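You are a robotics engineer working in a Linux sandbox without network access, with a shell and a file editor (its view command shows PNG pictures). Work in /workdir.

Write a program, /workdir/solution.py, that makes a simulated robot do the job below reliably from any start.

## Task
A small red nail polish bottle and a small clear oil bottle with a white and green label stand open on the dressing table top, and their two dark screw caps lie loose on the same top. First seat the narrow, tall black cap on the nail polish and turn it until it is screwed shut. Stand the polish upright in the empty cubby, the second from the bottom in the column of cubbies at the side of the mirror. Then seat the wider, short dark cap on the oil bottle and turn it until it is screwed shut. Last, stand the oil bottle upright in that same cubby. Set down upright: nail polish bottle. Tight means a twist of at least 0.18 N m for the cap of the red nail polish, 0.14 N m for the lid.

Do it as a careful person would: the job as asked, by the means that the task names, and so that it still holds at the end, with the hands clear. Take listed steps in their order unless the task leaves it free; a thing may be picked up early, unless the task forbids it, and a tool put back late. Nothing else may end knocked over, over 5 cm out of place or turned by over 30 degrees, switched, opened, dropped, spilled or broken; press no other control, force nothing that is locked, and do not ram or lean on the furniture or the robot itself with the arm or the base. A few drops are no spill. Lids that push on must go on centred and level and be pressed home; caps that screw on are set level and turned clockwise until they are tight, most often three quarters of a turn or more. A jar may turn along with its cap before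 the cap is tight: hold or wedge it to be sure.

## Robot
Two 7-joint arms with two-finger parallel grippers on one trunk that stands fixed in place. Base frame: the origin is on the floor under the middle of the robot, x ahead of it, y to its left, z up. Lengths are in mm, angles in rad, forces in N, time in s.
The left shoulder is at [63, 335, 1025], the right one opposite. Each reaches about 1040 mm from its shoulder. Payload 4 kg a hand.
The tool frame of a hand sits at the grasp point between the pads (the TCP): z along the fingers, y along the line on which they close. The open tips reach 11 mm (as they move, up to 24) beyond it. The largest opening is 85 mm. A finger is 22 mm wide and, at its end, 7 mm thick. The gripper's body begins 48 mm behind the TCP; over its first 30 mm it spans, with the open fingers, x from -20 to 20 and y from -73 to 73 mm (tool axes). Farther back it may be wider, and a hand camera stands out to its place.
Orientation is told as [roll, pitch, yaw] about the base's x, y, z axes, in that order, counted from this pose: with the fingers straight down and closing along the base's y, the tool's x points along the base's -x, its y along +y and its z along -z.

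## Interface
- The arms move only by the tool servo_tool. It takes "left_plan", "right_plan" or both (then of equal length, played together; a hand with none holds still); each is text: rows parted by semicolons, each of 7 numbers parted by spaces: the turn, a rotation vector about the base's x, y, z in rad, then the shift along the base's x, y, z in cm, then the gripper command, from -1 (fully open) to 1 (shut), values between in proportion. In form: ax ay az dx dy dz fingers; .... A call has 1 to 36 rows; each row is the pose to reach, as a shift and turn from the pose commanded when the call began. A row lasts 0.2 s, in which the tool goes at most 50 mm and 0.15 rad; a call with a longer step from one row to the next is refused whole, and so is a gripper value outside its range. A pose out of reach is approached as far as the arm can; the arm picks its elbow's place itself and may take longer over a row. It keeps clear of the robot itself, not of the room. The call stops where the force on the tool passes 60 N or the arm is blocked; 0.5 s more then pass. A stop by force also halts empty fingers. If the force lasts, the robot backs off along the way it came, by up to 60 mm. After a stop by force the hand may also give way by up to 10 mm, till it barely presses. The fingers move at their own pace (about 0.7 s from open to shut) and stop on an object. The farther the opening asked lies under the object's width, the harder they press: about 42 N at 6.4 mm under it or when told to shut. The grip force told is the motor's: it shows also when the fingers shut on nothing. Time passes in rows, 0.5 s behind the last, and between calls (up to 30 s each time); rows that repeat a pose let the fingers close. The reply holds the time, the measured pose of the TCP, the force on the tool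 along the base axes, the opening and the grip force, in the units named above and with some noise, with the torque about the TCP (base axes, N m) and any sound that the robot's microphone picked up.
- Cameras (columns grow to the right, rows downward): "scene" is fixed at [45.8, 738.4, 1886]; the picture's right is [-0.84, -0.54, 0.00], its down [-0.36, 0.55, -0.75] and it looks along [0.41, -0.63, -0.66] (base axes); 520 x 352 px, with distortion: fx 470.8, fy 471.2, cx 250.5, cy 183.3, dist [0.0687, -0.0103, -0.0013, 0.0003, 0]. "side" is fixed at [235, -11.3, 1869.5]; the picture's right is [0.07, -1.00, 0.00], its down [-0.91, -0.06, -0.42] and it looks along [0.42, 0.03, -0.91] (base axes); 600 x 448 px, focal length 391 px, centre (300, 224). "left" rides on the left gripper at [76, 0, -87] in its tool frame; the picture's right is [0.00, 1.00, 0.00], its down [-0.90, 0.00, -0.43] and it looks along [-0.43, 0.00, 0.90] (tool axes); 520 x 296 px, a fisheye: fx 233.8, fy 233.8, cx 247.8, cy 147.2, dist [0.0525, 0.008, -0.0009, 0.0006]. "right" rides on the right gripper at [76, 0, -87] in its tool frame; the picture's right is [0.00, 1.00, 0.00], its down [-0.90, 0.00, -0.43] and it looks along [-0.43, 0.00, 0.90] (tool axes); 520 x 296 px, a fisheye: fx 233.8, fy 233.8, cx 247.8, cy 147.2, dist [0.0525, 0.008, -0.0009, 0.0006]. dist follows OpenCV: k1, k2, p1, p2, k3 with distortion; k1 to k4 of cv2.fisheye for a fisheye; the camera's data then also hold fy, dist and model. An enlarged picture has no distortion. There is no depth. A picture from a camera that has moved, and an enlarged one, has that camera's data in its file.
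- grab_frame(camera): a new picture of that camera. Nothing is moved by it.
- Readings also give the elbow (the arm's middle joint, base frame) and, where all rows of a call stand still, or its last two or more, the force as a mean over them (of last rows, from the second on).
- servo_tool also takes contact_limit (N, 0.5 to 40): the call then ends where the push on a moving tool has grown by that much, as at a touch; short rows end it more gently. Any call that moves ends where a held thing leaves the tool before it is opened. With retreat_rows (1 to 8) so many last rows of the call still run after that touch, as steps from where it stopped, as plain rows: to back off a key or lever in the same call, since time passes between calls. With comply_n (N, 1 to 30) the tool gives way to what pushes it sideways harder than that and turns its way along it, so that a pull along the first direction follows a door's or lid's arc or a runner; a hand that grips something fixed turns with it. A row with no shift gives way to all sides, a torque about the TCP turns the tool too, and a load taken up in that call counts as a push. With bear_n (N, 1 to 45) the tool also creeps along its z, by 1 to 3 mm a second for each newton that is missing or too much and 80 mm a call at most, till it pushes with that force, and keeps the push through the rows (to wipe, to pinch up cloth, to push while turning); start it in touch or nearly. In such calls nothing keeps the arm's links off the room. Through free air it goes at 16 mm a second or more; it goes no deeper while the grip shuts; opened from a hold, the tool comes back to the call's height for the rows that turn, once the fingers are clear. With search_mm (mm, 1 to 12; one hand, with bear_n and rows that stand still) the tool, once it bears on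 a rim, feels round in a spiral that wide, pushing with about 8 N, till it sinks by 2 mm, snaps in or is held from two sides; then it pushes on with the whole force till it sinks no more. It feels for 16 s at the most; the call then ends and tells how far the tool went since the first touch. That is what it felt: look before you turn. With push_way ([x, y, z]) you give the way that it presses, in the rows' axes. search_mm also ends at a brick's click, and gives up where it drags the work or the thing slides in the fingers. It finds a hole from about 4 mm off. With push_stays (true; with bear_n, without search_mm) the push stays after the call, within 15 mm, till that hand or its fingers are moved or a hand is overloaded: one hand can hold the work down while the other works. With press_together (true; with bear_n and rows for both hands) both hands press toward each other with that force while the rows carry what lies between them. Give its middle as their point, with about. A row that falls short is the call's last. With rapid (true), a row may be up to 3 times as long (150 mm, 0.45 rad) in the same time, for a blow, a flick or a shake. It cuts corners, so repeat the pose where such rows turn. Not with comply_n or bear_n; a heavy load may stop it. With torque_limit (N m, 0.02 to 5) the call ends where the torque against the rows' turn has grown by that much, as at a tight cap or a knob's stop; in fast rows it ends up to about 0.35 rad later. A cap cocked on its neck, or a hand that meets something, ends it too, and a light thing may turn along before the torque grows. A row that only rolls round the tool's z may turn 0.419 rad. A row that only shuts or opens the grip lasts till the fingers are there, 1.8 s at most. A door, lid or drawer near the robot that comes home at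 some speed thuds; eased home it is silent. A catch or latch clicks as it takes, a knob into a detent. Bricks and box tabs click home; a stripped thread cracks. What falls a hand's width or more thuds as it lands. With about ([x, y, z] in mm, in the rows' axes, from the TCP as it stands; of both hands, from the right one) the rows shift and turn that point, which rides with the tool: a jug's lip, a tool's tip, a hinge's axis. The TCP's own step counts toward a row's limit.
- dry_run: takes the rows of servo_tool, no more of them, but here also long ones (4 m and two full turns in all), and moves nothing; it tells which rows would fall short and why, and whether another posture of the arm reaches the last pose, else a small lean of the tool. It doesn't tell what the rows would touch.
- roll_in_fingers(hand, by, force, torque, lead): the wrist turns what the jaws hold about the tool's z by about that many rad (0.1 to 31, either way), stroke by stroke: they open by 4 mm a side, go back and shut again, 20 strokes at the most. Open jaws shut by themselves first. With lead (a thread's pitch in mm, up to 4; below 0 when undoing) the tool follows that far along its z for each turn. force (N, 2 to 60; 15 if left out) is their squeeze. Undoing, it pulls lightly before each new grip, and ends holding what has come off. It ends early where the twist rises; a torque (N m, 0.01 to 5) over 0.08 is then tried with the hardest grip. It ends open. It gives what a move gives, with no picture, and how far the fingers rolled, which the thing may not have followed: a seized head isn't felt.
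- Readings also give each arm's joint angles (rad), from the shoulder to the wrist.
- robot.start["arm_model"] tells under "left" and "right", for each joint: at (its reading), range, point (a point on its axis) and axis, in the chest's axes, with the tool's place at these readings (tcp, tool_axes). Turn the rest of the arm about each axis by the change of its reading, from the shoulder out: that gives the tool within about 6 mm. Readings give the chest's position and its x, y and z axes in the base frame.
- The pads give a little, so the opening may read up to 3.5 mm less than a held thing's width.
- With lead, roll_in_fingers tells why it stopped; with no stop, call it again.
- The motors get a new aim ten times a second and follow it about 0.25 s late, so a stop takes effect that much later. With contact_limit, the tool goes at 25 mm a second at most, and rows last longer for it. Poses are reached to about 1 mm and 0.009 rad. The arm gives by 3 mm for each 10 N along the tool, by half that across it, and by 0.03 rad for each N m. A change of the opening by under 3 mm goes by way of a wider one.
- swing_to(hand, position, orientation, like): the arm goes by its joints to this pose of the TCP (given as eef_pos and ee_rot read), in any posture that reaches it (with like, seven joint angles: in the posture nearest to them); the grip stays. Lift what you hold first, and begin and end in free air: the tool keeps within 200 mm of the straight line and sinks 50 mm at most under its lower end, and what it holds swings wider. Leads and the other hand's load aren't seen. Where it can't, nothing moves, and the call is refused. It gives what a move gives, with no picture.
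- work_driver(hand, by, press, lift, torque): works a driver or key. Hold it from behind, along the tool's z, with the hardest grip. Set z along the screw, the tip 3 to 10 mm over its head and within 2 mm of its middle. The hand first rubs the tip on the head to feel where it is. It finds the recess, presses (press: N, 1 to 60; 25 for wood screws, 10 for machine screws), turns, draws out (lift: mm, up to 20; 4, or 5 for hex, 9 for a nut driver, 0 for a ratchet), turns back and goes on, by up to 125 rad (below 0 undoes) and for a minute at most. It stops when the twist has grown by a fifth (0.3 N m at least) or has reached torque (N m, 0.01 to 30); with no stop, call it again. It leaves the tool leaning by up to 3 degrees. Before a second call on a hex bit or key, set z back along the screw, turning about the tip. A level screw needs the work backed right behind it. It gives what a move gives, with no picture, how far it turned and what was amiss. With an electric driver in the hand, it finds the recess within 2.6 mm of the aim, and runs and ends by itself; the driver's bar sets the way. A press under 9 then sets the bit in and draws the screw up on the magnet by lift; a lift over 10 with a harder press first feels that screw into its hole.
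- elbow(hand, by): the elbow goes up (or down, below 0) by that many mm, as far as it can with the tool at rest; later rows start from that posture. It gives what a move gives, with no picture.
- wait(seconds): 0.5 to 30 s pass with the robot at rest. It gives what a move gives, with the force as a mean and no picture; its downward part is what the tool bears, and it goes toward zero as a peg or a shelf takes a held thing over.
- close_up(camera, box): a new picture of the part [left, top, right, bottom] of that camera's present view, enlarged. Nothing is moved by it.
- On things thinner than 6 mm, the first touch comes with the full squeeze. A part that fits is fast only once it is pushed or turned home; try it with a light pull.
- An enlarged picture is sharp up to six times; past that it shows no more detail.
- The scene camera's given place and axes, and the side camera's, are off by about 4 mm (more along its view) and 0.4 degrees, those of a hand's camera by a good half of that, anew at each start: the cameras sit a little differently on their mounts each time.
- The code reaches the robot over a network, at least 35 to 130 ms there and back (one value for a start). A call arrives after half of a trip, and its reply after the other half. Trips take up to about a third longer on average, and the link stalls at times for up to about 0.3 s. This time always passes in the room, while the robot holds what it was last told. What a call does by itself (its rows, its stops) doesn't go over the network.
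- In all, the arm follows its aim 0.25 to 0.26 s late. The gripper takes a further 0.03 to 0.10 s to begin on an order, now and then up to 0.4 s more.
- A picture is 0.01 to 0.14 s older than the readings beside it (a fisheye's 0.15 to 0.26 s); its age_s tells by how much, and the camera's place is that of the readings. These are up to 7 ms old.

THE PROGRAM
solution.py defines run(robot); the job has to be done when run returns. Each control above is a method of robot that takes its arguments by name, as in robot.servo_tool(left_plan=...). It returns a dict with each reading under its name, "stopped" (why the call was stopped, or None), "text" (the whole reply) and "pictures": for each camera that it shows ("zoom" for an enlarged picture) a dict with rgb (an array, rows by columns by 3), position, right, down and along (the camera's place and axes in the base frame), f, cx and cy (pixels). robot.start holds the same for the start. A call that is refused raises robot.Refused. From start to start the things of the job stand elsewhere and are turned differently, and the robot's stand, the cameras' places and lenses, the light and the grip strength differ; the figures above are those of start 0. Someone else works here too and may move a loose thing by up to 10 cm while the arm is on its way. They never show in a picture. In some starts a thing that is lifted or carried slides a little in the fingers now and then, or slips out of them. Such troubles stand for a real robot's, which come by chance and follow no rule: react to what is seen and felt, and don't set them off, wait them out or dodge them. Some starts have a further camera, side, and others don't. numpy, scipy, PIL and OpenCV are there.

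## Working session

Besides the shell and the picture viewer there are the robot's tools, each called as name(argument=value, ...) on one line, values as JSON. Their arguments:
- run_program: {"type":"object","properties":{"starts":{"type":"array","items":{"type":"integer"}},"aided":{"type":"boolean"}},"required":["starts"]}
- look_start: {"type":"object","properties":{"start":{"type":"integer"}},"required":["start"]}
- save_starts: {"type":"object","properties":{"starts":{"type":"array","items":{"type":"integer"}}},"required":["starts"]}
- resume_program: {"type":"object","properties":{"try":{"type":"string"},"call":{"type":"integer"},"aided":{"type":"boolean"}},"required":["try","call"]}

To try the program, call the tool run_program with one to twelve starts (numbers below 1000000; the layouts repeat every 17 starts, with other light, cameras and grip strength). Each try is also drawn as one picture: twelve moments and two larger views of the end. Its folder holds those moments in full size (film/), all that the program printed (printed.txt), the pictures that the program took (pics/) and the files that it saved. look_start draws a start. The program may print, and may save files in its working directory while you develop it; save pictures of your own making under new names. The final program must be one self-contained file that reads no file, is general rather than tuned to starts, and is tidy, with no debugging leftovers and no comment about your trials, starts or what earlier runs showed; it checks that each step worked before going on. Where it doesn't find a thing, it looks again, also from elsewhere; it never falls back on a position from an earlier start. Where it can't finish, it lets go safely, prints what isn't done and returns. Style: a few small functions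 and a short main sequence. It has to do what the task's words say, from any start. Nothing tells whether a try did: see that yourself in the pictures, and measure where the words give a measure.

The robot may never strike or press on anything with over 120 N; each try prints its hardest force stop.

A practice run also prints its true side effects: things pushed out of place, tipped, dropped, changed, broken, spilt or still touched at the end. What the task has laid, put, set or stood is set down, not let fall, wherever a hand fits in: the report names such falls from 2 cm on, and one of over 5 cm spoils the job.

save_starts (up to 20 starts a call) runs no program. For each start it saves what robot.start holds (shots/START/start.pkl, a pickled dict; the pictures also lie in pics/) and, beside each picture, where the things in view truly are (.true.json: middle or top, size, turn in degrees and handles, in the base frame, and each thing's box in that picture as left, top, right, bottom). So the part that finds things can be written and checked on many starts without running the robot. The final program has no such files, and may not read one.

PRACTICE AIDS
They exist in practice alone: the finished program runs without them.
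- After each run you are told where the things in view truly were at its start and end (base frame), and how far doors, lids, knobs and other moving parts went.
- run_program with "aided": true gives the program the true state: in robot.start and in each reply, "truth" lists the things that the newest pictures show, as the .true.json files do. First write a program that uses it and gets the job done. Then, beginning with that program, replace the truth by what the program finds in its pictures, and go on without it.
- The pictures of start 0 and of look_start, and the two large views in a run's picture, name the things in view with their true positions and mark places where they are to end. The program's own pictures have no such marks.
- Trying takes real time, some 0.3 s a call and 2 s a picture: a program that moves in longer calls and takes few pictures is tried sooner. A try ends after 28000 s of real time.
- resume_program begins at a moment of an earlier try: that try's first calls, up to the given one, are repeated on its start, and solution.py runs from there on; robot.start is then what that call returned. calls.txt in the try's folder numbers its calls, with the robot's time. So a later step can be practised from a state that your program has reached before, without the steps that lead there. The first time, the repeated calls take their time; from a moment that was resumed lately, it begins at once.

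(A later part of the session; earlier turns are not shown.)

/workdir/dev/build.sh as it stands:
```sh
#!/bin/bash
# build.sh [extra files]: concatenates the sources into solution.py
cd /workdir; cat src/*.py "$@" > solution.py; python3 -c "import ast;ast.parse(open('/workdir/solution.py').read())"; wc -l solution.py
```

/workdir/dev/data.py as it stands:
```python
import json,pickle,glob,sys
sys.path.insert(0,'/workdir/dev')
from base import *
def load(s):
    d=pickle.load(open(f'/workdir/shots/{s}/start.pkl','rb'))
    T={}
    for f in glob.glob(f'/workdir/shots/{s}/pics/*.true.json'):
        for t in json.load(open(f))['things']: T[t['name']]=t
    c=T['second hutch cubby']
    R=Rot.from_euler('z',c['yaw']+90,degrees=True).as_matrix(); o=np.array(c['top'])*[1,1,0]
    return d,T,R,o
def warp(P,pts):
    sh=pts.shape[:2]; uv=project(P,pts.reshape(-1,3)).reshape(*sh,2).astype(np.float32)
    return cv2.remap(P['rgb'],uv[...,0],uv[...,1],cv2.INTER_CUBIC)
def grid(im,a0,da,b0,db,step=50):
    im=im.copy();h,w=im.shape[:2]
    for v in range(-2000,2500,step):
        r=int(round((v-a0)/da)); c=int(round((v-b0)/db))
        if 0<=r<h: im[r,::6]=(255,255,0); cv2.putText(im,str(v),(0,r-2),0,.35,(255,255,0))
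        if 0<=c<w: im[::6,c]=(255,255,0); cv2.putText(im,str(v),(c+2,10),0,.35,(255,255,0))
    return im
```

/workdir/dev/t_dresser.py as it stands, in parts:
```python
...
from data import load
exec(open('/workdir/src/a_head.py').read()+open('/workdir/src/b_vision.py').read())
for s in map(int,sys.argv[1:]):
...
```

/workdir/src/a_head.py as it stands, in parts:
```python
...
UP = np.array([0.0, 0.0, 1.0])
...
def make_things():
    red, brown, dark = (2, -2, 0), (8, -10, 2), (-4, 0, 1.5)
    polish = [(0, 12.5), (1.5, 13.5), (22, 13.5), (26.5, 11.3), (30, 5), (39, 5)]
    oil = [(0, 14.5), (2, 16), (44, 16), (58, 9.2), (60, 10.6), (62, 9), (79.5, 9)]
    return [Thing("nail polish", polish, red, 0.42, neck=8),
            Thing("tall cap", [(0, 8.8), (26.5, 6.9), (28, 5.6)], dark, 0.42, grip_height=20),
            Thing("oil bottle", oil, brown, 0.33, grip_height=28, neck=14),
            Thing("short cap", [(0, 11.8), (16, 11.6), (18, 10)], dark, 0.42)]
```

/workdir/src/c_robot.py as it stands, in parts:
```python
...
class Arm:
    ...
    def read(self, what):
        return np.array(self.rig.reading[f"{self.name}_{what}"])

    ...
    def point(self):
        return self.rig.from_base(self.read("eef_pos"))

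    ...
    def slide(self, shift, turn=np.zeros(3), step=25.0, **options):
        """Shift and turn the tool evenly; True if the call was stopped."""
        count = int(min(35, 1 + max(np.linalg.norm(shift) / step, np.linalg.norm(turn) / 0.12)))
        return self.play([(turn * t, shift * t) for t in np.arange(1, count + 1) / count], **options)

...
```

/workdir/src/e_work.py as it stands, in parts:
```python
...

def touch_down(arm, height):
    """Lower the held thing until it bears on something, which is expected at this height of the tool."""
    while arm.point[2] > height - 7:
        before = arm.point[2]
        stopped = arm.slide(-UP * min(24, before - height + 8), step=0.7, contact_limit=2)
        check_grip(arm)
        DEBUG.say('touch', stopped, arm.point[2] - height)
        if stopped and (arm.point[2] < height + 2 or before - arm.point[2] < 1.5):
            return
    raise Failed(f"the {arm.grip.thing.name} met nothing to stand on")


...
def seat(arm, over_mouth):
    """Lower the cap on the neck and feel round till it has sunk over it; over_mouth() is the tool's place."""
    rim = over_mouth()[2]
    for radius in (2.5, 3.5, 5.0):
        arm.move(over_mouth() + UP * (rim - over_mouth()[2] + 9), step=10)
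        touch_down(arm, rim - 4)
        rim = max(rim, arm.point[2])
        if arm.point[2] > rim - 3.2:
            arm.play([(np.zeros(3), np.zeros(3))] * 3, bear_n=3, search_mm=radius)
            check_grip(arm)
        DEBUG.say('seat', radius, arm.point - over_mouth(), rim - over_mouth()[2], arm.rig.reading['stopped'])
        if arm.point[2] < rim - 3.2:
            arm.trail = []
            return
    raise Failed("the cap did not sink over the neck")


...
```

```bash
cd /workdir && cat runs/016_start13/printed.txt | tail -20; sed -n 108,130p runs/016_start13/calls.txt | cut -c1-250; cat dev/t_plan.py dev/looks.py dev/base.py | head -130
```

```text
Trying again: the right hand was stopped: stopped in row 7 (right hand): the held thing left the tool; the commanded pose is now the measured one.
108 197.1 s servo_tool
109 199.8 s swing_to
110 202.1 s swing_to
111 203.0 s servo_tool
112 206.0 s swing_to
113 207.0 s wait
114 207.1 s close_up
115 208.7 s servo_tool
116 209.7 s wait
117 209.8 s close_up
118 212.8 s servo_tool
119 214.2 s servo_tool
120 215.0 s servo_tool
121 216.9 s servo_tool
122 218.5 s servo_tool
123 219.9 s servo_tool
124 221.7 s servo_tool
125 224.7 s swing_to
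126 227.7 s swing_to
127 230.7 s swing_to
128 239.0 s swing_to
129 239.0 s close_up
130 239.1 s close_up
import sys,time,glob; sys.path.insert(0,'/workdir/dev')
from data import load
exec(''.join(open(f).read() for f in sorted(glob.glob('/workdir/src/*.py'))))
class Fake:
    Refused=RuntimeError
def clutter():
    B=[(-310,-195,410,435,22),(-200,-125,358,490,46),(-175,-125,535,662,46),(-82,-56,200,670,46),(-68,-56,-88,-10,34)]
    return np.array([(x,y,750+z) for a,b,c,d,h in B for x in np.arange(a,b+1,10) for y in np.arange(c,d+1,10) for z in range(10,h+1,12)],float)
def gs(g): return f'{g.arm.name[0]}{g.foot.round().astype(int)[:2]}h{g.heading}d{g.dip}b{g.bend}'
def setup(s):
    d,T,R,o=load(s); f=Fake(); f.start=d
    things=make_things(); rig=Rig(f,things[:]); rig.axes,rig.origin=R,o; rig.clutter=clutter()
    for t,n in ((things[0],'nail polish bottle'),(things[2],'oil dropper bottle')): t.foot=rig.from_base(T[n]['centre'])*[1,1,0]+UP*TOP
    things[1].foot=np.array([-299,241,TOP]); things[3].foot=np.array([-289,1,TOP])
    return rig,things
rng=np.random.default_rng(0); OUT=[]
def carry(rig,thing,places):
    a,w,b=plan_carry(rig,thing,places); OUT.append(f'{thing.name[:4]} {gs(a)}>{gs(b)} lift{round(w[0][0][2]-a.point[2])} s{min(a.slack(),b.slack(),carry_way(a,b.point,b.axes)[0]):.1f}'); thing.foot=b.foot+rng.normal(size=3)*[2,2,0]
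def whole(rig,things):
    ok=True
    for bottle,cap in (things[:2],things[2:]):
      t0=time.time(); OUT.clear()
      try:
        hold,turn,take=arrange(rig,bottle,cap); w=carry_way(take,turn.point+UP*bottle.neck,turn.poses[0][1],hold.postures[-1])
        OUT.append(f'HOLD {gs(hold)} s{hold.slack():.1f} off{turn.heading-hold.heading} s{best(turning_grips(hold,cap))[0]:.1f} take h{take.heading} s{plan_fetch(hold,turn,cap.foot)[0]:.1f} lift{round(w[1][0][0][2]-take.point[2])}')
        bottle.wear(cap); rig.things.remove(cap); shelve(rig,bottle)
      except Failed as e: OUT.append(f'FAILED {e}'); ok=False
      print('    ',' | '.join(OUT),'t%.0f'%(time.time()-t0))
    return ok
if __name__=='__main__':
  for s in map(int,sys.argv[1:]):
    rig,things=setup(s); print('start',s); whole(rig,things)
import sys; sys.path.insert(0,'/workdir/dev')
from fine import *
d=sys.argv[1]; sel=[int(a) for a in sys.argv[2:]]; ims=[]
for f in sorted(glob.glob(d+'/look*.pkl')):
    k=int(f.split('look')[-1][:-4])
    if sel and k not in sel: continue
    P,name,prof,old,foot,fit,T=pickle.load(open(f,'rb')); t=[t for t in make_things() if t.name==name][0]; t.profile=prof
    im=ov(P,t,foot,250); cv2.putText(im,f'{k} {fit:.2f}',(2,14),0,.5,(255,255,0)); ims.append(im)
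ims+=[0*ims[0]]*(-len(ims)%6)
cv2.imwrite('/tmp/m.png',np.vstack([np.hstack(ims[i:i+6]) for i in range(0,len(ims),6)])[...,::-1])
import pickle, time, os
import numpy as np, cv2
from scipy.spatial.transform import Rotation as Rot
DOWN = np.diag([-1., 1., -1.])
def unit(v): v=np.asarray(v,float); return v/np.linalg.norm(v)
def aim(head, dip, cam_up=True):
    """tool axes: heading (deg), dip below horizontal (deg)"""
    h,d=np.radians([head,dip])
    z=np.array([np.cos(h)*np.cos(d),np.sin(h)*np.cos(d),-np.sin(d)])
    x=np.array([np.cos(h)*np.sin(d),np.sin(h)*np.sin(d),np.cos(d)])
    if not cam_up: x=-x
    return np.column_stack([x,np.cross(z,x),z])
class Bot:
    def __init__(s, robot):
        s.r=robot; s.last=dict(robot.start); s.grip={'left':-1.,'right':-1.}; s.n=0
    def call(s,name,quiet=False,**k):
        o=getattr(s.r,name)(**k); s.last.update(o)
        return o
    def pose(s,h):
        return np.array(s.last[h+'_eef_pos']), Rot.from_euler('xyz',s.last[h+'_ee_rot']).as_matrix()@DOWN
    def swing(s,h,p,R,like=None):
        k={} if like is None else dict(like=[float(v) for v in like])
        return s.call('swing_to',hand=h,position=[float(v) for v in p],orientation=[float(v) for v in Rot.from_matrix(R@DOWN).as_euler('xyz')],**k)
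    def move(s,h,p=None,R=None,g=None,step=30,turn=.12,hold=0,**k):
        p0,R0=s.pose(h)
        d=np.zeros(3) if p is None else np.asarray(p,float)-p0
        rv=np.zeros(3) if R is None else Rot.from_matrix(R@R0.T).as_rotvec()
        if g is not None: s.grip[h]=g
        n=max(1,int(np.ceil(max(np.linalg.norm(d)/step,np.linalg.norm(rv)/turn))))
        n=min(n,36-hold)
        rows=[np.r_[rv*t,d*t/10,s.grip[h]] for t in list(np.arange(1,n+1)/n)+[1]*hold]
        return s.call('servo_tool',**{h+'_plan':';'.join(' '.join('%.4f'%v for v in r) for r in rows)},**k)
    def pic(s,cam,box=None,name=None):
        o=s.call('grab_frame',camera=cam) if box is None else s.call('close_up',camera=cam,box=[int(v) for v in box])
        P=o['pictures'][cam if box is None else 'zoom']
        if name:
            cv2.imwrite(name+'.png',P['rgb'][...,::-1]); pickle.dump((P,{k:v for k,v in s.last.items() if k!='pictures'}),open(name+'.pkl','wb'))
        return P
def project(P,X):
    X=np.atleast_2d(X)-P['position']
    c=X@np.column_stack([P['right'],P['down'],P['along']])
    r=np.hypot(c[:,0],c[:,1])+1e-9
    if P.get('model')=='fisheye':
        t=np.arctan2(r,c[:,2]);k=P['dist']
        sc=t*(1+k[0]*t**2+k[1]*t**4+k[2]*t**6+k[3]*t**8)/r
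    else:
        sc=1/c[:,2]
        if 'dist' in P:
            q=(r*sc)**2;k=P['dist']; sc=sc*(1+k[0]*q+k[1]*q*q)
    return np.column_stack([P['cx']+P['f']*c[:,0]*sc,P['cy']+P.get('fy',P['f'])*c[:,1]*sc])
from scipy.optimize import least_squares
def chain(start,h,q):
    m=start['arm_model'][h]; R=np.eye(3); t=np.array(start['chest position']); pts=[]; axs=[]
    for a,p,d in zip(np.array(m['axis']),np.array(m['point']),np.asarray(q)-m['at']):
        pts.append(R@p+t); axs.append(R@a)
        Q=cv2.Rodrigues(a*d)[0]; t=t+R@(p-Q@p); R=R@Q
    return np.array(pts),R@np.array(m['tcp'])+t,R@np.array(m['tool_axes']).T
def ik(start,h,p,R,seeds=None,margin=.1):
    m=start['arm_model'][h]; lo,hi=np.array(m['range']).T+np.array([[margin],[-margin]])
    def res(q):
        pts,t,Q=chain(start,h,q)
        return np.r_[t-p,300*cv2.Rodrigues(Q@R.T)[0].ravel(),1.0*q[2]]
    out=[]
    for s in seeds or [[0,.5,0,1.5,a,b,c] for a,b,c in [(0,1,0),(0,-1,0),(1.5,-1,-1.5),(-1.5,-1,1.5),(1.5,1,-1.5),(-1.5,1,1.5),(0,1,2),(0,1,-2)]]:
        r=least_squares(res,np.clip(s,lo+1e-3,hi-1e-3),bounds=(lo,hi),max_nfev=40)
        out.append((np.linalg.norm(r.fun[:6]),r.x))
    out.sort(key=lambda e:(e[0]>2,abs(e[1][2])+.1*abs(e[1][4])+.1*abs(e[1][6])))
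    return out[0]
def ik2(h,p,R,flip):
    s=1 if h=='right' else -1
    S=np.array([60,-330*s,1024.8]); w=p-309.5*R[:,2]-S
    d=np.linalg.norm(w); c=(d*d-420.8**2-314.4**2)/(2*420.8*314.4)
    if abs(c)>1: return None
    q4=np.arccos(c); az=np.arctan2(w[1],w[0])
    q2=np.arctan2(np.hypot(*w[:2]),w[2])-np.arctan2(314.4*np.sin(q4),420.8+314.4*c)
    a,b,g=(Rot.from_euler('ZY',[az,q2+q4]).inv()*Rot.from_matrix(R@np.diag([-1,-1,1]))).as_euler('ZYZ')
    if flip: a,b,g=a-np.copysign(np.pi,a),-b,g-np.copysign(np.pi,g)
    return np.array([s*az,q2,0,q4,-s*a,b,-s*g])
```

```bash
cd /workdir && python3 - <<'E'
import re
s=open('src/e_work.py').read()
s=s.replace('''def touch_down(arm, height):
    """Lower the held thing until it bears on something, which is expected at this height of the tool."""
    while arm.point[2] > height - 7:
        before = arm.point[2]
        stopped = arm.slide(-UP * min(24, before - height + 8), step=0.7, contact_limit=2)''','''def touch_down(arm, height, beyond=7):
    """Lower the held thing until it bears on something, which is expected at this height of the tool."""
    while arm.point[2] > height - beyond:
        before = arm.point[2]
        stopped = arm.slide(-UP * min(24, before - height + beyond + 1), step=0.7, contact_limit=2)''')
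s=s.replace("touch_down(arm, rim - 4)","touch_down(arm, rim, beyond=17)")
open('src/e_work.py','w').write(s)
s=open('src/a_head.py').read()
s=s.replace('polish, red, 0.42','polish, red, 0.5')
open('src/a_head.py','w').write(s)
E
dev/build.sh dev/debug.py
```

```text
1085 solution.py
```

run_program(starts=[0,1,2,3,4,6,7,8], aided=true)

```text
start 0: the program ran to its end; ended at 414 s after 222 calls; force stops 0; side effects: none; picture: runs/017_start0/film.png
truly, at the start (base frame, mm): nail polish bottle middle [531.0, 66.0, 769.0], turned -34.0 degrees; second hutch cubby top [819.0, -81.0, 1078.0], turned -90.0 degrees; oil dropper bottle middle [475.0, 166.0, 790.0], turned -129.0 degrees
truly, at the end (base frame, mm): nail polish bottle middle [792.0, -47.0, 1097.0], turned -50.0 degrees; second hutch cubby top [819.0, -81.0, 1078.0], turned -90.0 degrees; oil dropper bottle middle [783.0, -119.0, 1118.0], turned -176.0 degrees; lid middle [783.0, -119.0, 1153.0], turned 79.0 degrees; cap of the red nail polish middle [792.0, -47.0, 1123.0], turned 65.0 degrees; lotion cap middle [778.0, -12.0, 1024.0], turned -50.0 degrees; shampoo cap middle [799.0, 66.0, 1048.0], turned -30.0 degrees; hand cream tube middle [802.0, -100.0, 977.0], turned -70.0 degrees; body lotion bottle middle [778.0, -12.0, 965.0], turned -50.0 degrees; conditioner cap middle [851.0, 67.0, 1048.0], turned -30.0 degrees; shampoo bottle middle [799.0, 66.0, 975.0], turned -30.0 degrees; tube cap middle [802.0, -100.0, 913.0], turned -70.0 degrees; hair spray can middle [840.0, -140.0, 1377.0], turned -90.0 degrees; water spray pump middle [803.0, 142.0, 1045.0], slid to -0.0 (shut 0.0, open 5.0); conditioner bottle middle [851.0, 67.0, 975.0], turned -30.0 degrees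; perfume cap middle [762.0, 94.0, 928.0], turned -90.0 degrees
truly, parts that move: water spray pump slides from 0 (shut) to 5 (open) mm: -0 at the start, -0 to -0 on the way, -0 at the end; upper dressing table drawer slides from 0 (shut) to 265 (open) mm: 0 at the start, 0 to 0 on the way, 0 at the end; white roller drum turns from 0 (shut) to 360 (open) degrees: -1.6 at the start, -1.6 to -1.6 on the way, -1.6 at the end; lower dressing table drawer slides from 0 (shut) to 265 (open) mm: 0 at the start, 0 to 0 on the way, 0 at the end; wide dressing table drawer slides from 0 (shut) to 265 (open) mm: 0 at the start, 0 to 0 on the way, 0 at the end; hair pin case lid turns from 0 (shut) to 115 (open) degrees: -0 at the start, -0 to -0 on the way, -0 at the end

start 1: the program ran to its end; ended at 467 s after 263 calls; force stops 0; side effects: none; picture: runs/017_start1/film.png
truly, at the start (base frame, mm): nail polish bottle middle [877.0, 109.0, 769.0], turned 105.0 degrees; second hutch cubby top [805.0, -212.0, 1078.0], turned -135.0 degrees; oil dropper bottle middle [818.0, -83.0, 790.0], turned -3.0 degrees
truly, at the end (base frame, mm): nail polish bottle middle [813.0, -160.0, 1097.0], turned 78.0 degrees; second hutch cubby top [805.0, -212.0, 1078.0], turned -135.0 degrees; oil dropper bottle middle [759.0, -215.0, 1118.0], turned -35.0 degrees; lid middle [759.0, -215.0, 1153.0], turned -54.0 degrees; cap of the red nail polish middle [813.0, -160.0, 1123.0], turned 9.0 degrees; lotion cap middle [825.0, -134.0, 1024.0], turned -95.0 degrees; hand cream tube middle [779.0, -213.0, 977.0], turned -115.0 degrees; shampoo cap middle [895.0, -94.0, 1048.0], turned -75.0 degrees; body lotion bottle middle [825.0, -134.0, 965.0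], turned -95.0 degrees; conditioner cap middle [932.0, -130.0, 1048.0], turned -75.0 degrees; shampoo bottle middle [895.0, -94.0, 975.0], turned -75.0 degrees; tube cap middle [779.0, -213.0, 913.0], turned -115.0 degrees; hair spray can middle [778.0, -269.0, 1377.0], turned -135.0 degrees; water spray pump middle [951.0, -43.0, 1045.0], slid to -0.0 (shut 0.0, open 5.0); conditioner bottle middle [932.0, -130.0, 975.0], turned -75.0 degrees; perfume cap middle [888.0, -47.0, 928.0], turned -135.0 degrees
truly, parts that move: water spray pump slides from 0 (shut) to 5 (open) mm: -0 at the start, -0 to -0 on the way, -0 at the end; white roller drum turns from 0 (shut) to 360 (open) degrees: -1.6 at the start, -1.6 to -1.6 on the way, -1.6 at the end; hair pin case lid turns from 0 (shut) to 115 (open) degrees: -0 at the start, -0 to -0 on the way, -0 at the end; upper dressing table drawer slides from 0 (shut) to 265 (open) mm: 0 at the start, 0 to 0 on the way, 0 at the end; wide dressing table drawer slides from 0 (shut) to 265 (open) mm: 0 at the start, 0 to 0 on the way, 0 at the end; lower dressing table drawer slides from 0 (shut) to 265 (open) mm: 0 at the start, 0 to 0 on the way, 0 at the end

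start 2: the program ran to its end; ended at 757 s after 413 calls; force stops 0; side effects: none; picture: runs/017_start2/film.png
truly, at the start (base frame, mm): nail polish bottle middle [641.0, -122.0, 769.0], turned 147.0 degrees; second hutch cubby top [734.0, -212.0, 1078.0], turned -135.0 degrees; oil dropper bottle middle [745.0, 6.0, 790.0], turned 164.0 degrees; hair spray can middle [707.0, -269.0, 1377.0], turned -135.0 degrees; lid middle [707.0, -269.0, 1444.0], turned -135.0 degrees
truly, at the end (base frame, mm): nail polish bottle middle [747.0, -163.0, 1097.0], turned 55.0 degrees; second hutch cubby top [734.0, -212.0, 1078.0], turned -135.0 degrees; oil dropper bottle middle [690.0, -222.0, 1118.0], turned 104.0 degrees; lid middle [690.0, -222.0, 1153.0], turned -23.0 degrees; cap of the red nail polish middle [747.0, -163.0, 1123.0], turned -11.0 degrees; lotion cap middle [754.0, -134.0, 1024.0], turned -95.0 degrees; hand cream tube middle [709.0, -214.0, 977.0], turned -115.0 degrees; shampoo cap middle [824.0, -94.0, 1048.0], turned -75.0 degrees; body lotion bottle middle [754.0, -134.0, 965.0], turned -95.0 degrees; conditioner cap middle [861.0, -130.0, 1048.0], turned -75.0 degrees; tube cap middle [709.0, -214.0, 913.0], turned -115.0 degrees; shampoo bottle middle [824.0, -94.0, 975.0], turned -75.0 degrees; hair spray can middle [707.0, -269.0, 1377.0], turned -135.0 degrees; water spray pump middle [880.0, -43.0, 1045.0], slid to -0.0 (shut 0.0, open 5.0); conditioner bottle middle [861.0, -130.0, 975.0], turned -75.0 degrees; perfume cap middle [817.0, -47.0, 928.0], turned -135.0 degrees
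truly, parts that move: upper dressing table drawer slides from 0 (shut) to 265 (open) mm: 0 at the start, 0 to 0 on the way, 0 at the end; lower dressing table drawer slides from 0 (shut) to 265 (open) mm: 0 at the start, 0 to 0 on the way, 0 at the end; water spray pump slides from 0 (shut) to 5 (open) mm: -0 at the start, -0 to -0 on the way, -0 at the end; white roller drum turns from 0 (shut) to 360 (open) degrees: -1.6 at the start, -1.6 to -1.6 on the way, -1.6 at the end; hair pin case lid turns from 0 (shut) to 115 (open) degrees: -0 at the start, -0 to -0 on the way, -0 at the end; wide dressing table drawer slides from 0 (shut) to 265 (open) mm: 0 at the start, 0 to 0 on the way, 0 at the end; bare refill drum turns from 0 (shut) to 360 (open) degrees: 0 at the start, 0 to 0 on the way, 0 at the end; scent pump slides from 0 (shut) to 2 (open) mm: -0 at the start, -0 to -0 on the way, -0 at the end
Trying again: the left hand did not get there.
Trying again: the left hand did not get there.

start 3: the program ran to its end; ended at 562 s after 309 calls; force stops 0; side effects: none; picture: runs/017_start3/film.png
truly, at the start (base frame, mm): nail polish bottle middle [804.0, 90.0, 769.0], turned 14.0 degrees; second hutch cubby top [805.0, -212.0, 1078.0], turned -135.0 degrees; oil dropper bottle middle [675.0, 45.0, 790.0], turned 121.0 degrees
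truly, at the end (base frame, mm): nail polish bottle middle [813.0, -161.0, 1097.0], turned -22.0 degrees; second hutch cubby top [805.0, -212.0, 1078.0], turned -135.0 degrees; oil dropper bottle middle [757.0, -213.0, 1118.0], turned 121.0 degrees; lid middle [757.0, -213.0, 1153.0], turned 38.0 degrees; cap of the red nail polish middle [813.0, -161.0, 1123.0], turned 103.0 degrees; lotion cap middle [825.0, -134.0, 1024.0], turned -95.0 degrees; hand cream tube middle [779.0, -213.0, 977.0], turned -115.0 degrees; shampoo cap middle [895.0, -94.0, 1048.0], turned -75.0 degrees; body lotion bottle middle [825.0, -134.0, 965.0], turned -95.0 degrees; conditioner cap middle [932.0, -130.0, 1048.0], turned -75.0 degrees; tube cap middle [779.0, -213.0, 913.0], turned -115.0 degrees; shampoo bottle middle [895.0, -94.0, 975.0], turned -75.0 degrees; hair spray can middle [778.0, -269.0, 1377.0], turned -135.0 degrees; water spray pump middle [951.0, -43.0, 1045.0], slid to -0.0 (shut 0.0, open 5.0); conditioner bottle middle [932.0, -130.0, 975.0], turned -75.0 degrees; perfume cap middle [888.0, -47.0, 928.0], turned -135.0 degrees
truly, parts that move: white roller drum turns from 0 (shut) to 360 (open) degrees: -1.6 at the start, -1.6 to -1.6 on the way, -1.6 at the end; upper dressing table drawer slides from 0 (shut) to 265 (open) mm: 0 at the start, 0 to 0 on the way, 0 at the end; hair pin case lid turns from 0 (shut) to 115 (open) degrees: -0 at the start, -0 to -0 on the way, -0 at the end; wide dressing table drawer slides from 0 (shut) to 265 (open) mm: 0 at the start, 0 to 0 on the way, 0 at the end; lower dressing table drawer slides from 0 (shut) to 265 (open) mm: 0 at the start, 0 to 0 on the way, 0 at the end; water spray pump slides from 0 (shut) to 5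 (open) mm: -0 at the start, -0 to -0 on the way, -0 at the end; bare refill drum turns from 0 (shut) to 360 (open) degrees: 0 at the start, 0 to 0 on the way, 0 at the end

start 4: the program ran to its end; ended at 425 s after 243 calls; force stops 0; side effects: none; picture: runs/017_start4/film.png
truly, at the start (base frame, mm): nail polish bottle middle [816.0, 57.0, 769.0], turned -131.0 degrees; second hutch cubby top [734.0, -212.0, 1078.0], turned -135.0 degrees; oil dropper bottle middle [574.0, -141.0, 790.0], turned -148.0 degrees; hair spray can middle [707.0, -269.0, 1377.0], turned -135.0 degrees; lid middle [707.0, -269.0, 1444.0], turned -135.0 degrees
truly, at the end (base frame, mm): nail polish bottle middle [747.0, -161.0, 1097.0], turned -132.0 degrees; second hutch cubby top [734.0, -212.0, 1078.0], turned -135.0 degrees; oil dropper bottle middle [688.0, -215.0, 1118.0], turned 164.0 degrees; lid middle [688.0, -215.0, 1153.0], turned 8.0 degrees; cap of the red nail polish middle [747.0, -161.0, 1123.0], turned -40.0 degrees; lotion cap middle [754.0, -134.0, 1024.0], turned -95.0 degrees; shampoo cap middle [824.0, -94.0, 1048.0], turned -75.0 degrees; hand cream tube middle [709.0, -214.0, 977.0], turned -115.0 degrees; body lotion bottle middle [754.0, -134.0, 965.0], turned -95.0 degrees; conditioner cap middle [861.0, -130.0, 1048.0], turned -75.0 degrees; shampoo bottle middle [824.0, -94.0, 975.0], turned -75.0 degrees; tube cap middle [709.0, -214.0, 913.0], turned -115.0 degrees; hair spray can middle [707.0, -269.0, 1377.0], turned -135.0 degrees; water spray pump middle [880.0, -43.0, 1045.0], slid to -0.0 (shut 0.0, open 5.0); conditioner bottle middle [861.0, -130.0, 975.0], turned -75.0 degrees; perfume cap middle [817.0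, -47.0, 928.0], turned -135.0 degrees
truly, parts that move: white roller drum turns from 0 (shut) to 360 (open) degrees: -1.6 at the start, -1.6 to -1.6 on the way, -1.6 at the end; water spray pump slides from 0 (shut) to 5 (open) mm: -0 at the start, -0 to -0 on the way, -0 at the end; hair pin case lid turns from 0 (shut) to 115 (open) degrees: -0 at the start, -0 to -0 on the way, -0 at the end; upper dressing table drawer slides from 0 (shut) to 265 (open) mm: 0 at the start, 0 to 0 on the way, 0 at the end; wide dressing table drawer slides from 0 (shut) to 265 (open) mm: 0 at the start, 0 to 0 on the way, 0 at the end; lower dressing table drawer slides from 0 (shut) to 265 (open) mm: 0 at the start, 0 to 0 on the way, 0 at the end

start 6: the program ran to its end; ended at 492 s after 262 calls; force stops 0; side effects: none; picture: runs/017_start6/film.png
truly, at the start (base frame, mm): nail polish bottle middle [595.0, 102.0, 769.0], turned -144.0 degrees; second hutch cubby top [734.0, -141.0, 1078.0], turned -135.0 degrees; oil dropper bottle middle [537.0, 141.0, 790.0], turned -72.0 degrees; hair spray can middle [707.0, -198.0, 1377.0], turned -135.0 degrees; lid middle [707.0, -198.0, 1444.0], turned -135.0 degrees
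truly, at the end (base frame, mm): nail polish bottle middle [748.0, -95.0, 1097.0], turned 142.0 degrees; second hutch cubby top [734.0, -141.0, 1078.0], turned -135.0 degrees; oil dropper bottle middle [691.0, -151.0, 1118.0], turned -41.0 degrees; lid middle [691.0, -151.0, 1153.0], turned -84.0 degrees; cap of the red nail polish middle [748.0, -95.0, 1123.0], turned -68.0 degrees; lotion cap middle [754.0, -64.0, 1024.0], turned -95.0 degrees; hand cream tube middle [709.0, -143.0, 977.0], turned -115.0 degrees; shampoo cap middle [824.0, -23.0, 1048.0], turned -75.0 degrees; body lotion bottle middle [754.0, -64.0, 965.0], turned -95.0 degrees; conditioner cap middle [861.0, -59.0, 1048.0], turned -75.0 degrees; tube cap middle [709.0, -143.0, 913.0], turned -115.0 degrees; shampoo bottle middle [824.0, -23.0, 975.0], turned -75.0 degrees; hair spray can middle [707.0, -198.0, 1377.0], turned -135.0 degrees; water spray pump middle [880.0, 28.0, 1045.0], slid to -0.0 (shut 0.0, open 5.0); conditioner bottle middle [861.0, -59.0, 975.0], turned -75.0 degrees; perfume cap middle [817.0, 23.0, 928.0], turned -135.0 degrees
truly, parts that move: upper dressing table drawer slides from 0 (shut) to 265 (open) mm: 0 at the start, 0 to 0 on the way, 0 at the end; lower dressing table drawer slides from 0 (shut) to 265 (open) mm: 0 at the start, 0 to 0 on the way, 0 at the end; water spray pump slides from 0 (shut) to 5 (open) mm: -0 at the start, -0 to -0 on the way, -0 at the end; white roller drum turns from 0 (shut) to 360 (open) degrees: -1.6 at the start, -1.6 to -1.6 on the way, -1.6 at the end; hair pin case lid turns from 0 (shut) to 115 (open) degrees: -0 at the start, -0 to -0 on the way, -0 at the end; wide dressing table drawer slides from 0 (shut) to 265 (open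) mm: 0 at the start, 0 to 0 on the way, 0 at the end; scent pump slides from 0 (shut) to 2 (open) mm: -0 at the start, -0 to -0 on the way, -0 at the end

start 7: the program ran to its end; ended at 488 s after 247 calls; force stops 0; side effects: none; picture: runs/017_start7/film.png
truly, at the start (base frame, mm): nail polish bottle middle [738.0, -76.0, 769.0], turned 168.0 degrees; second hutch cubby top [734.0, -212.0, 1078.0], turned -135.0 degrees; oil dropper bottle middle [604.0, 116.0, 790.0], turned -20.0 degrees; hair spray can middle [707.0, -269.0, 1377.0], turned -135.0 degrees; lid middle [707.0, -269.0, 1444.0], turned -135.0 degrees
truly, at the end (base frame, mm): nail polish bottle middle [743.0, -159.0, 1097.0], turned -178.0 degrees; second hutch cubby top [734.0, -212.0, 1078.0], turned -135.0 degrees; oil dropper bottle middle [691.0, -216.0, 1118.0], turned -4.0 degrees; lid middle [691.0, -216.0, 1153.0], turned 82.0 degrees; cap of the red nail polish middle [743.0, -159.0, 1123.0], turned 97.0 degrees; lotion cap middle [754.0, -134.0, 1024.0], turned -95.0 degrees; shampoo cap middle [824.0, -94.0, 1048.0], turned -75.0 degrees; hand cream tube middle [709.0, -213.0, 977.0], turned -115.0 degrees; body lotion bottle middle [754.0, -134.0, 965.0], turned -95.0 degrees; conditioner cap middle [861.0, -130.0, 1048.0], turned -75.0 degrees; shampoo bottle middle [824.0, -94.0, 975.0], turned -75.0 degrees; tube cap middle [709.0, -213.0, 913.0], turned -115.0 degrees; hair spray can middle [707.0, -269.0, 1377.0], turned -135.0 degrees; water spray pump middle [880.0, -43.0, 1045.0], slid to -0.0 (shut 0.0, open 5.0); conditioner bottle middle [861.0, -130.0, 975.0], turned -75.0 degrees; perfume cap middle [817.0, -47.0, 928.0],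 turned -135.0 degrees
truly, parts that move: white roller drum turns from 0 (shut) to 360 (open) degrees: -1.6 at the start, -1.6 to -1.6 on the way, -1.6 at the end; upper dressing table drawer slides from 0 (shut) to 265 (open) mm: 0 at the start, 0 to 0 on the way, 0 at the end; hair pin case lid turns from 0 (shut) to 115 (open) degrees: -0 at the start, -0 to -0 on the way, -0 at the end; lower dressing table drawer slides from 0 (shut) to 265 (open) mm: 0 at the start, 0 to 0 on the way, 0 at the end; water spray pump slides from 0 (shut) to 5 (open) mm: -0 at the start, -0 to -0 on the way, -0 at the end; wide dressing table drawer slides from 0 (shut) to 265 (open) mm: 0 at the start, 0 to 0 on the way, 0 at the end; bare refill drum turns from 0 (shut) to 360 (open) degrees: 0 at the start, 0 to 0 on the way, 0 at the end; scent pump slides from 0 (shut) to 2 (open) mm: -0 at the start, -0 to -0 on the way, -0 at the end

start 8: the program ran to its end; ended at 291 s after 157 calls; force stops 0; side effects: none; picture: runs/017_start8/film.png
truly, at the start (base frame, mm): nail polish bottle middle [447.0, -366.0, 769.0], turned -50.0 degrees; second hutch cubby top [522.0, -636.0, 1078.0], turned -135.0 degrees; oil dropper bottle middle [517.0, -281.0, 790.0], turned 177.0 degrees; lotion cap middle [542.0, -559.0, 1024.0], turned -95.0 degrees; shampoo cap middle [612.0, -518.0, 1048.0], turned -75.0 degrees; hair spray can middle [495.0, -693.0, 1377.0], turned -135.0 degrees; body lotion bottle middle [542.0, -559.0, 965.0], turned -95.0 degrees; water spray pump middle [668.0, -467.0, 1045.0], slid to -0.0 (shut 0.0, open 5.0); conditioner cap middle [649.0, -554.0, 1048.0], turned -75.0 degrees; shampoo bottle middle [612.0, -518.0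, 975.0], turned -75.0 degrees; hand cream tube middle [497.0, -638.0, 977.0], turned -115.0 degrees; perfume cap middle [605.0, -472.0, 928.0], turned -135.0 degrees; lid middle [495.0, -693.0, 1444.0], turned -135.0 degrees
truly, at the end (base frame, mm): nail polish bottle middle [471.0, -648.0, 1097.0], turned -65.0 degrees; second hutch cubby top [522.0, -636.0, 1078.0], turned -135.0 degrees; oil dropper bottle middle [468.0, -233.0, 790.0], turned -153.0 degrees; lid middle [318.0, -431.0, 759.0], turned -135.0 degrees; white lint roller middle [654.0, -180.0, 764.0], turned -136.0 degrees; lotion cap middle [542.0, -559.0, 1024.0], turned -95.0 degrees; white roller drum middle [705.0, -234.0, 770.0], turned to -1.6 degrees (shut 0.0, open 360.0); white roller's fitted roll middle [705.0, -234.0, 770.0], turned -136.0 degrees; white roller's outer sheet middle [705.0, -234.0, 770.0], its own corners [[739.0, -199.0, 789.0], [668.0, -266.0, 789.0], [667.0, -265.0, 789.0], [738.0, -198.0, 789.0]], 36% lying open; cap of the red nail polish middle [471.0, -648.0, 1123.0], turned -39.0 degrees; body lotion bottle middle [542.0, -559.0, 965.0], turned -95.0 degrees; upper dressing table drawer middle [410.0, -459.0, 644.0], slid to 0.0 (shut 0.0, open 265.0); miniature perfume bottle middle [605.0, -472.0, 916.0], turned -135.0 degrees; perfume cap middle [605.0, -472.0, 928.0], turned -135.0 degrees; hand cream tube middle [497.0, -638.0, 977.0], turned -115.0 degrees; shampoo cap middle [612.0, -518.0, 1048.0], turned -75.0 degrees
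truly, parts that move: water spray pump slides from 0 (shut) to 5 (open) mm: -0 at the start, -0 to -0 on the way, -0 at the end; white roller drum turns from 0 (shut) to 360 (open) degrees: -1.6 at the start, -1.6 to -1.6 on the way, -1.6 at the end; wide dressing table drawer slides from 0 (shut) to 265 (open) mm: 0 at the start, 0 to 0 on the way, 0 at the end; bare refill drum turns from 0 (shut) to 360 (open) degrees: 0 at the start, 0 to 0 on the way, 0 at the end; upper dressing table drawer slides from 0 (shut) to 265 (open) mm: 0 at the start, 0 to 0 on the way, 0 at the end; hair pin case lid turns from 0 (shut) to 115 (open) degrees: -0 at the start, -0 to -0 on the way, -0 at the end; lower dressing table drawer slides from 0 (shut) to 265 (open) mm: 0 at the start, 0 to 0 on the way, 0 at the end; scent pump slides from 0 (shut) to 2 (open) mm: -0 at the start, -0 to -0 on the way, -0 at the end
Trying again: the left arm found no free way.
Trying again: the left arm found no free way.
Trying again: the left arm found no free way.
Trying again: the left arm found no free way.
Trying again: the left arm found no free way.
Trying again: the left arm found no free way.
Not done: screw the oil bottle shut; stand the oil bottle in the cubby (it failed again and again).
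```

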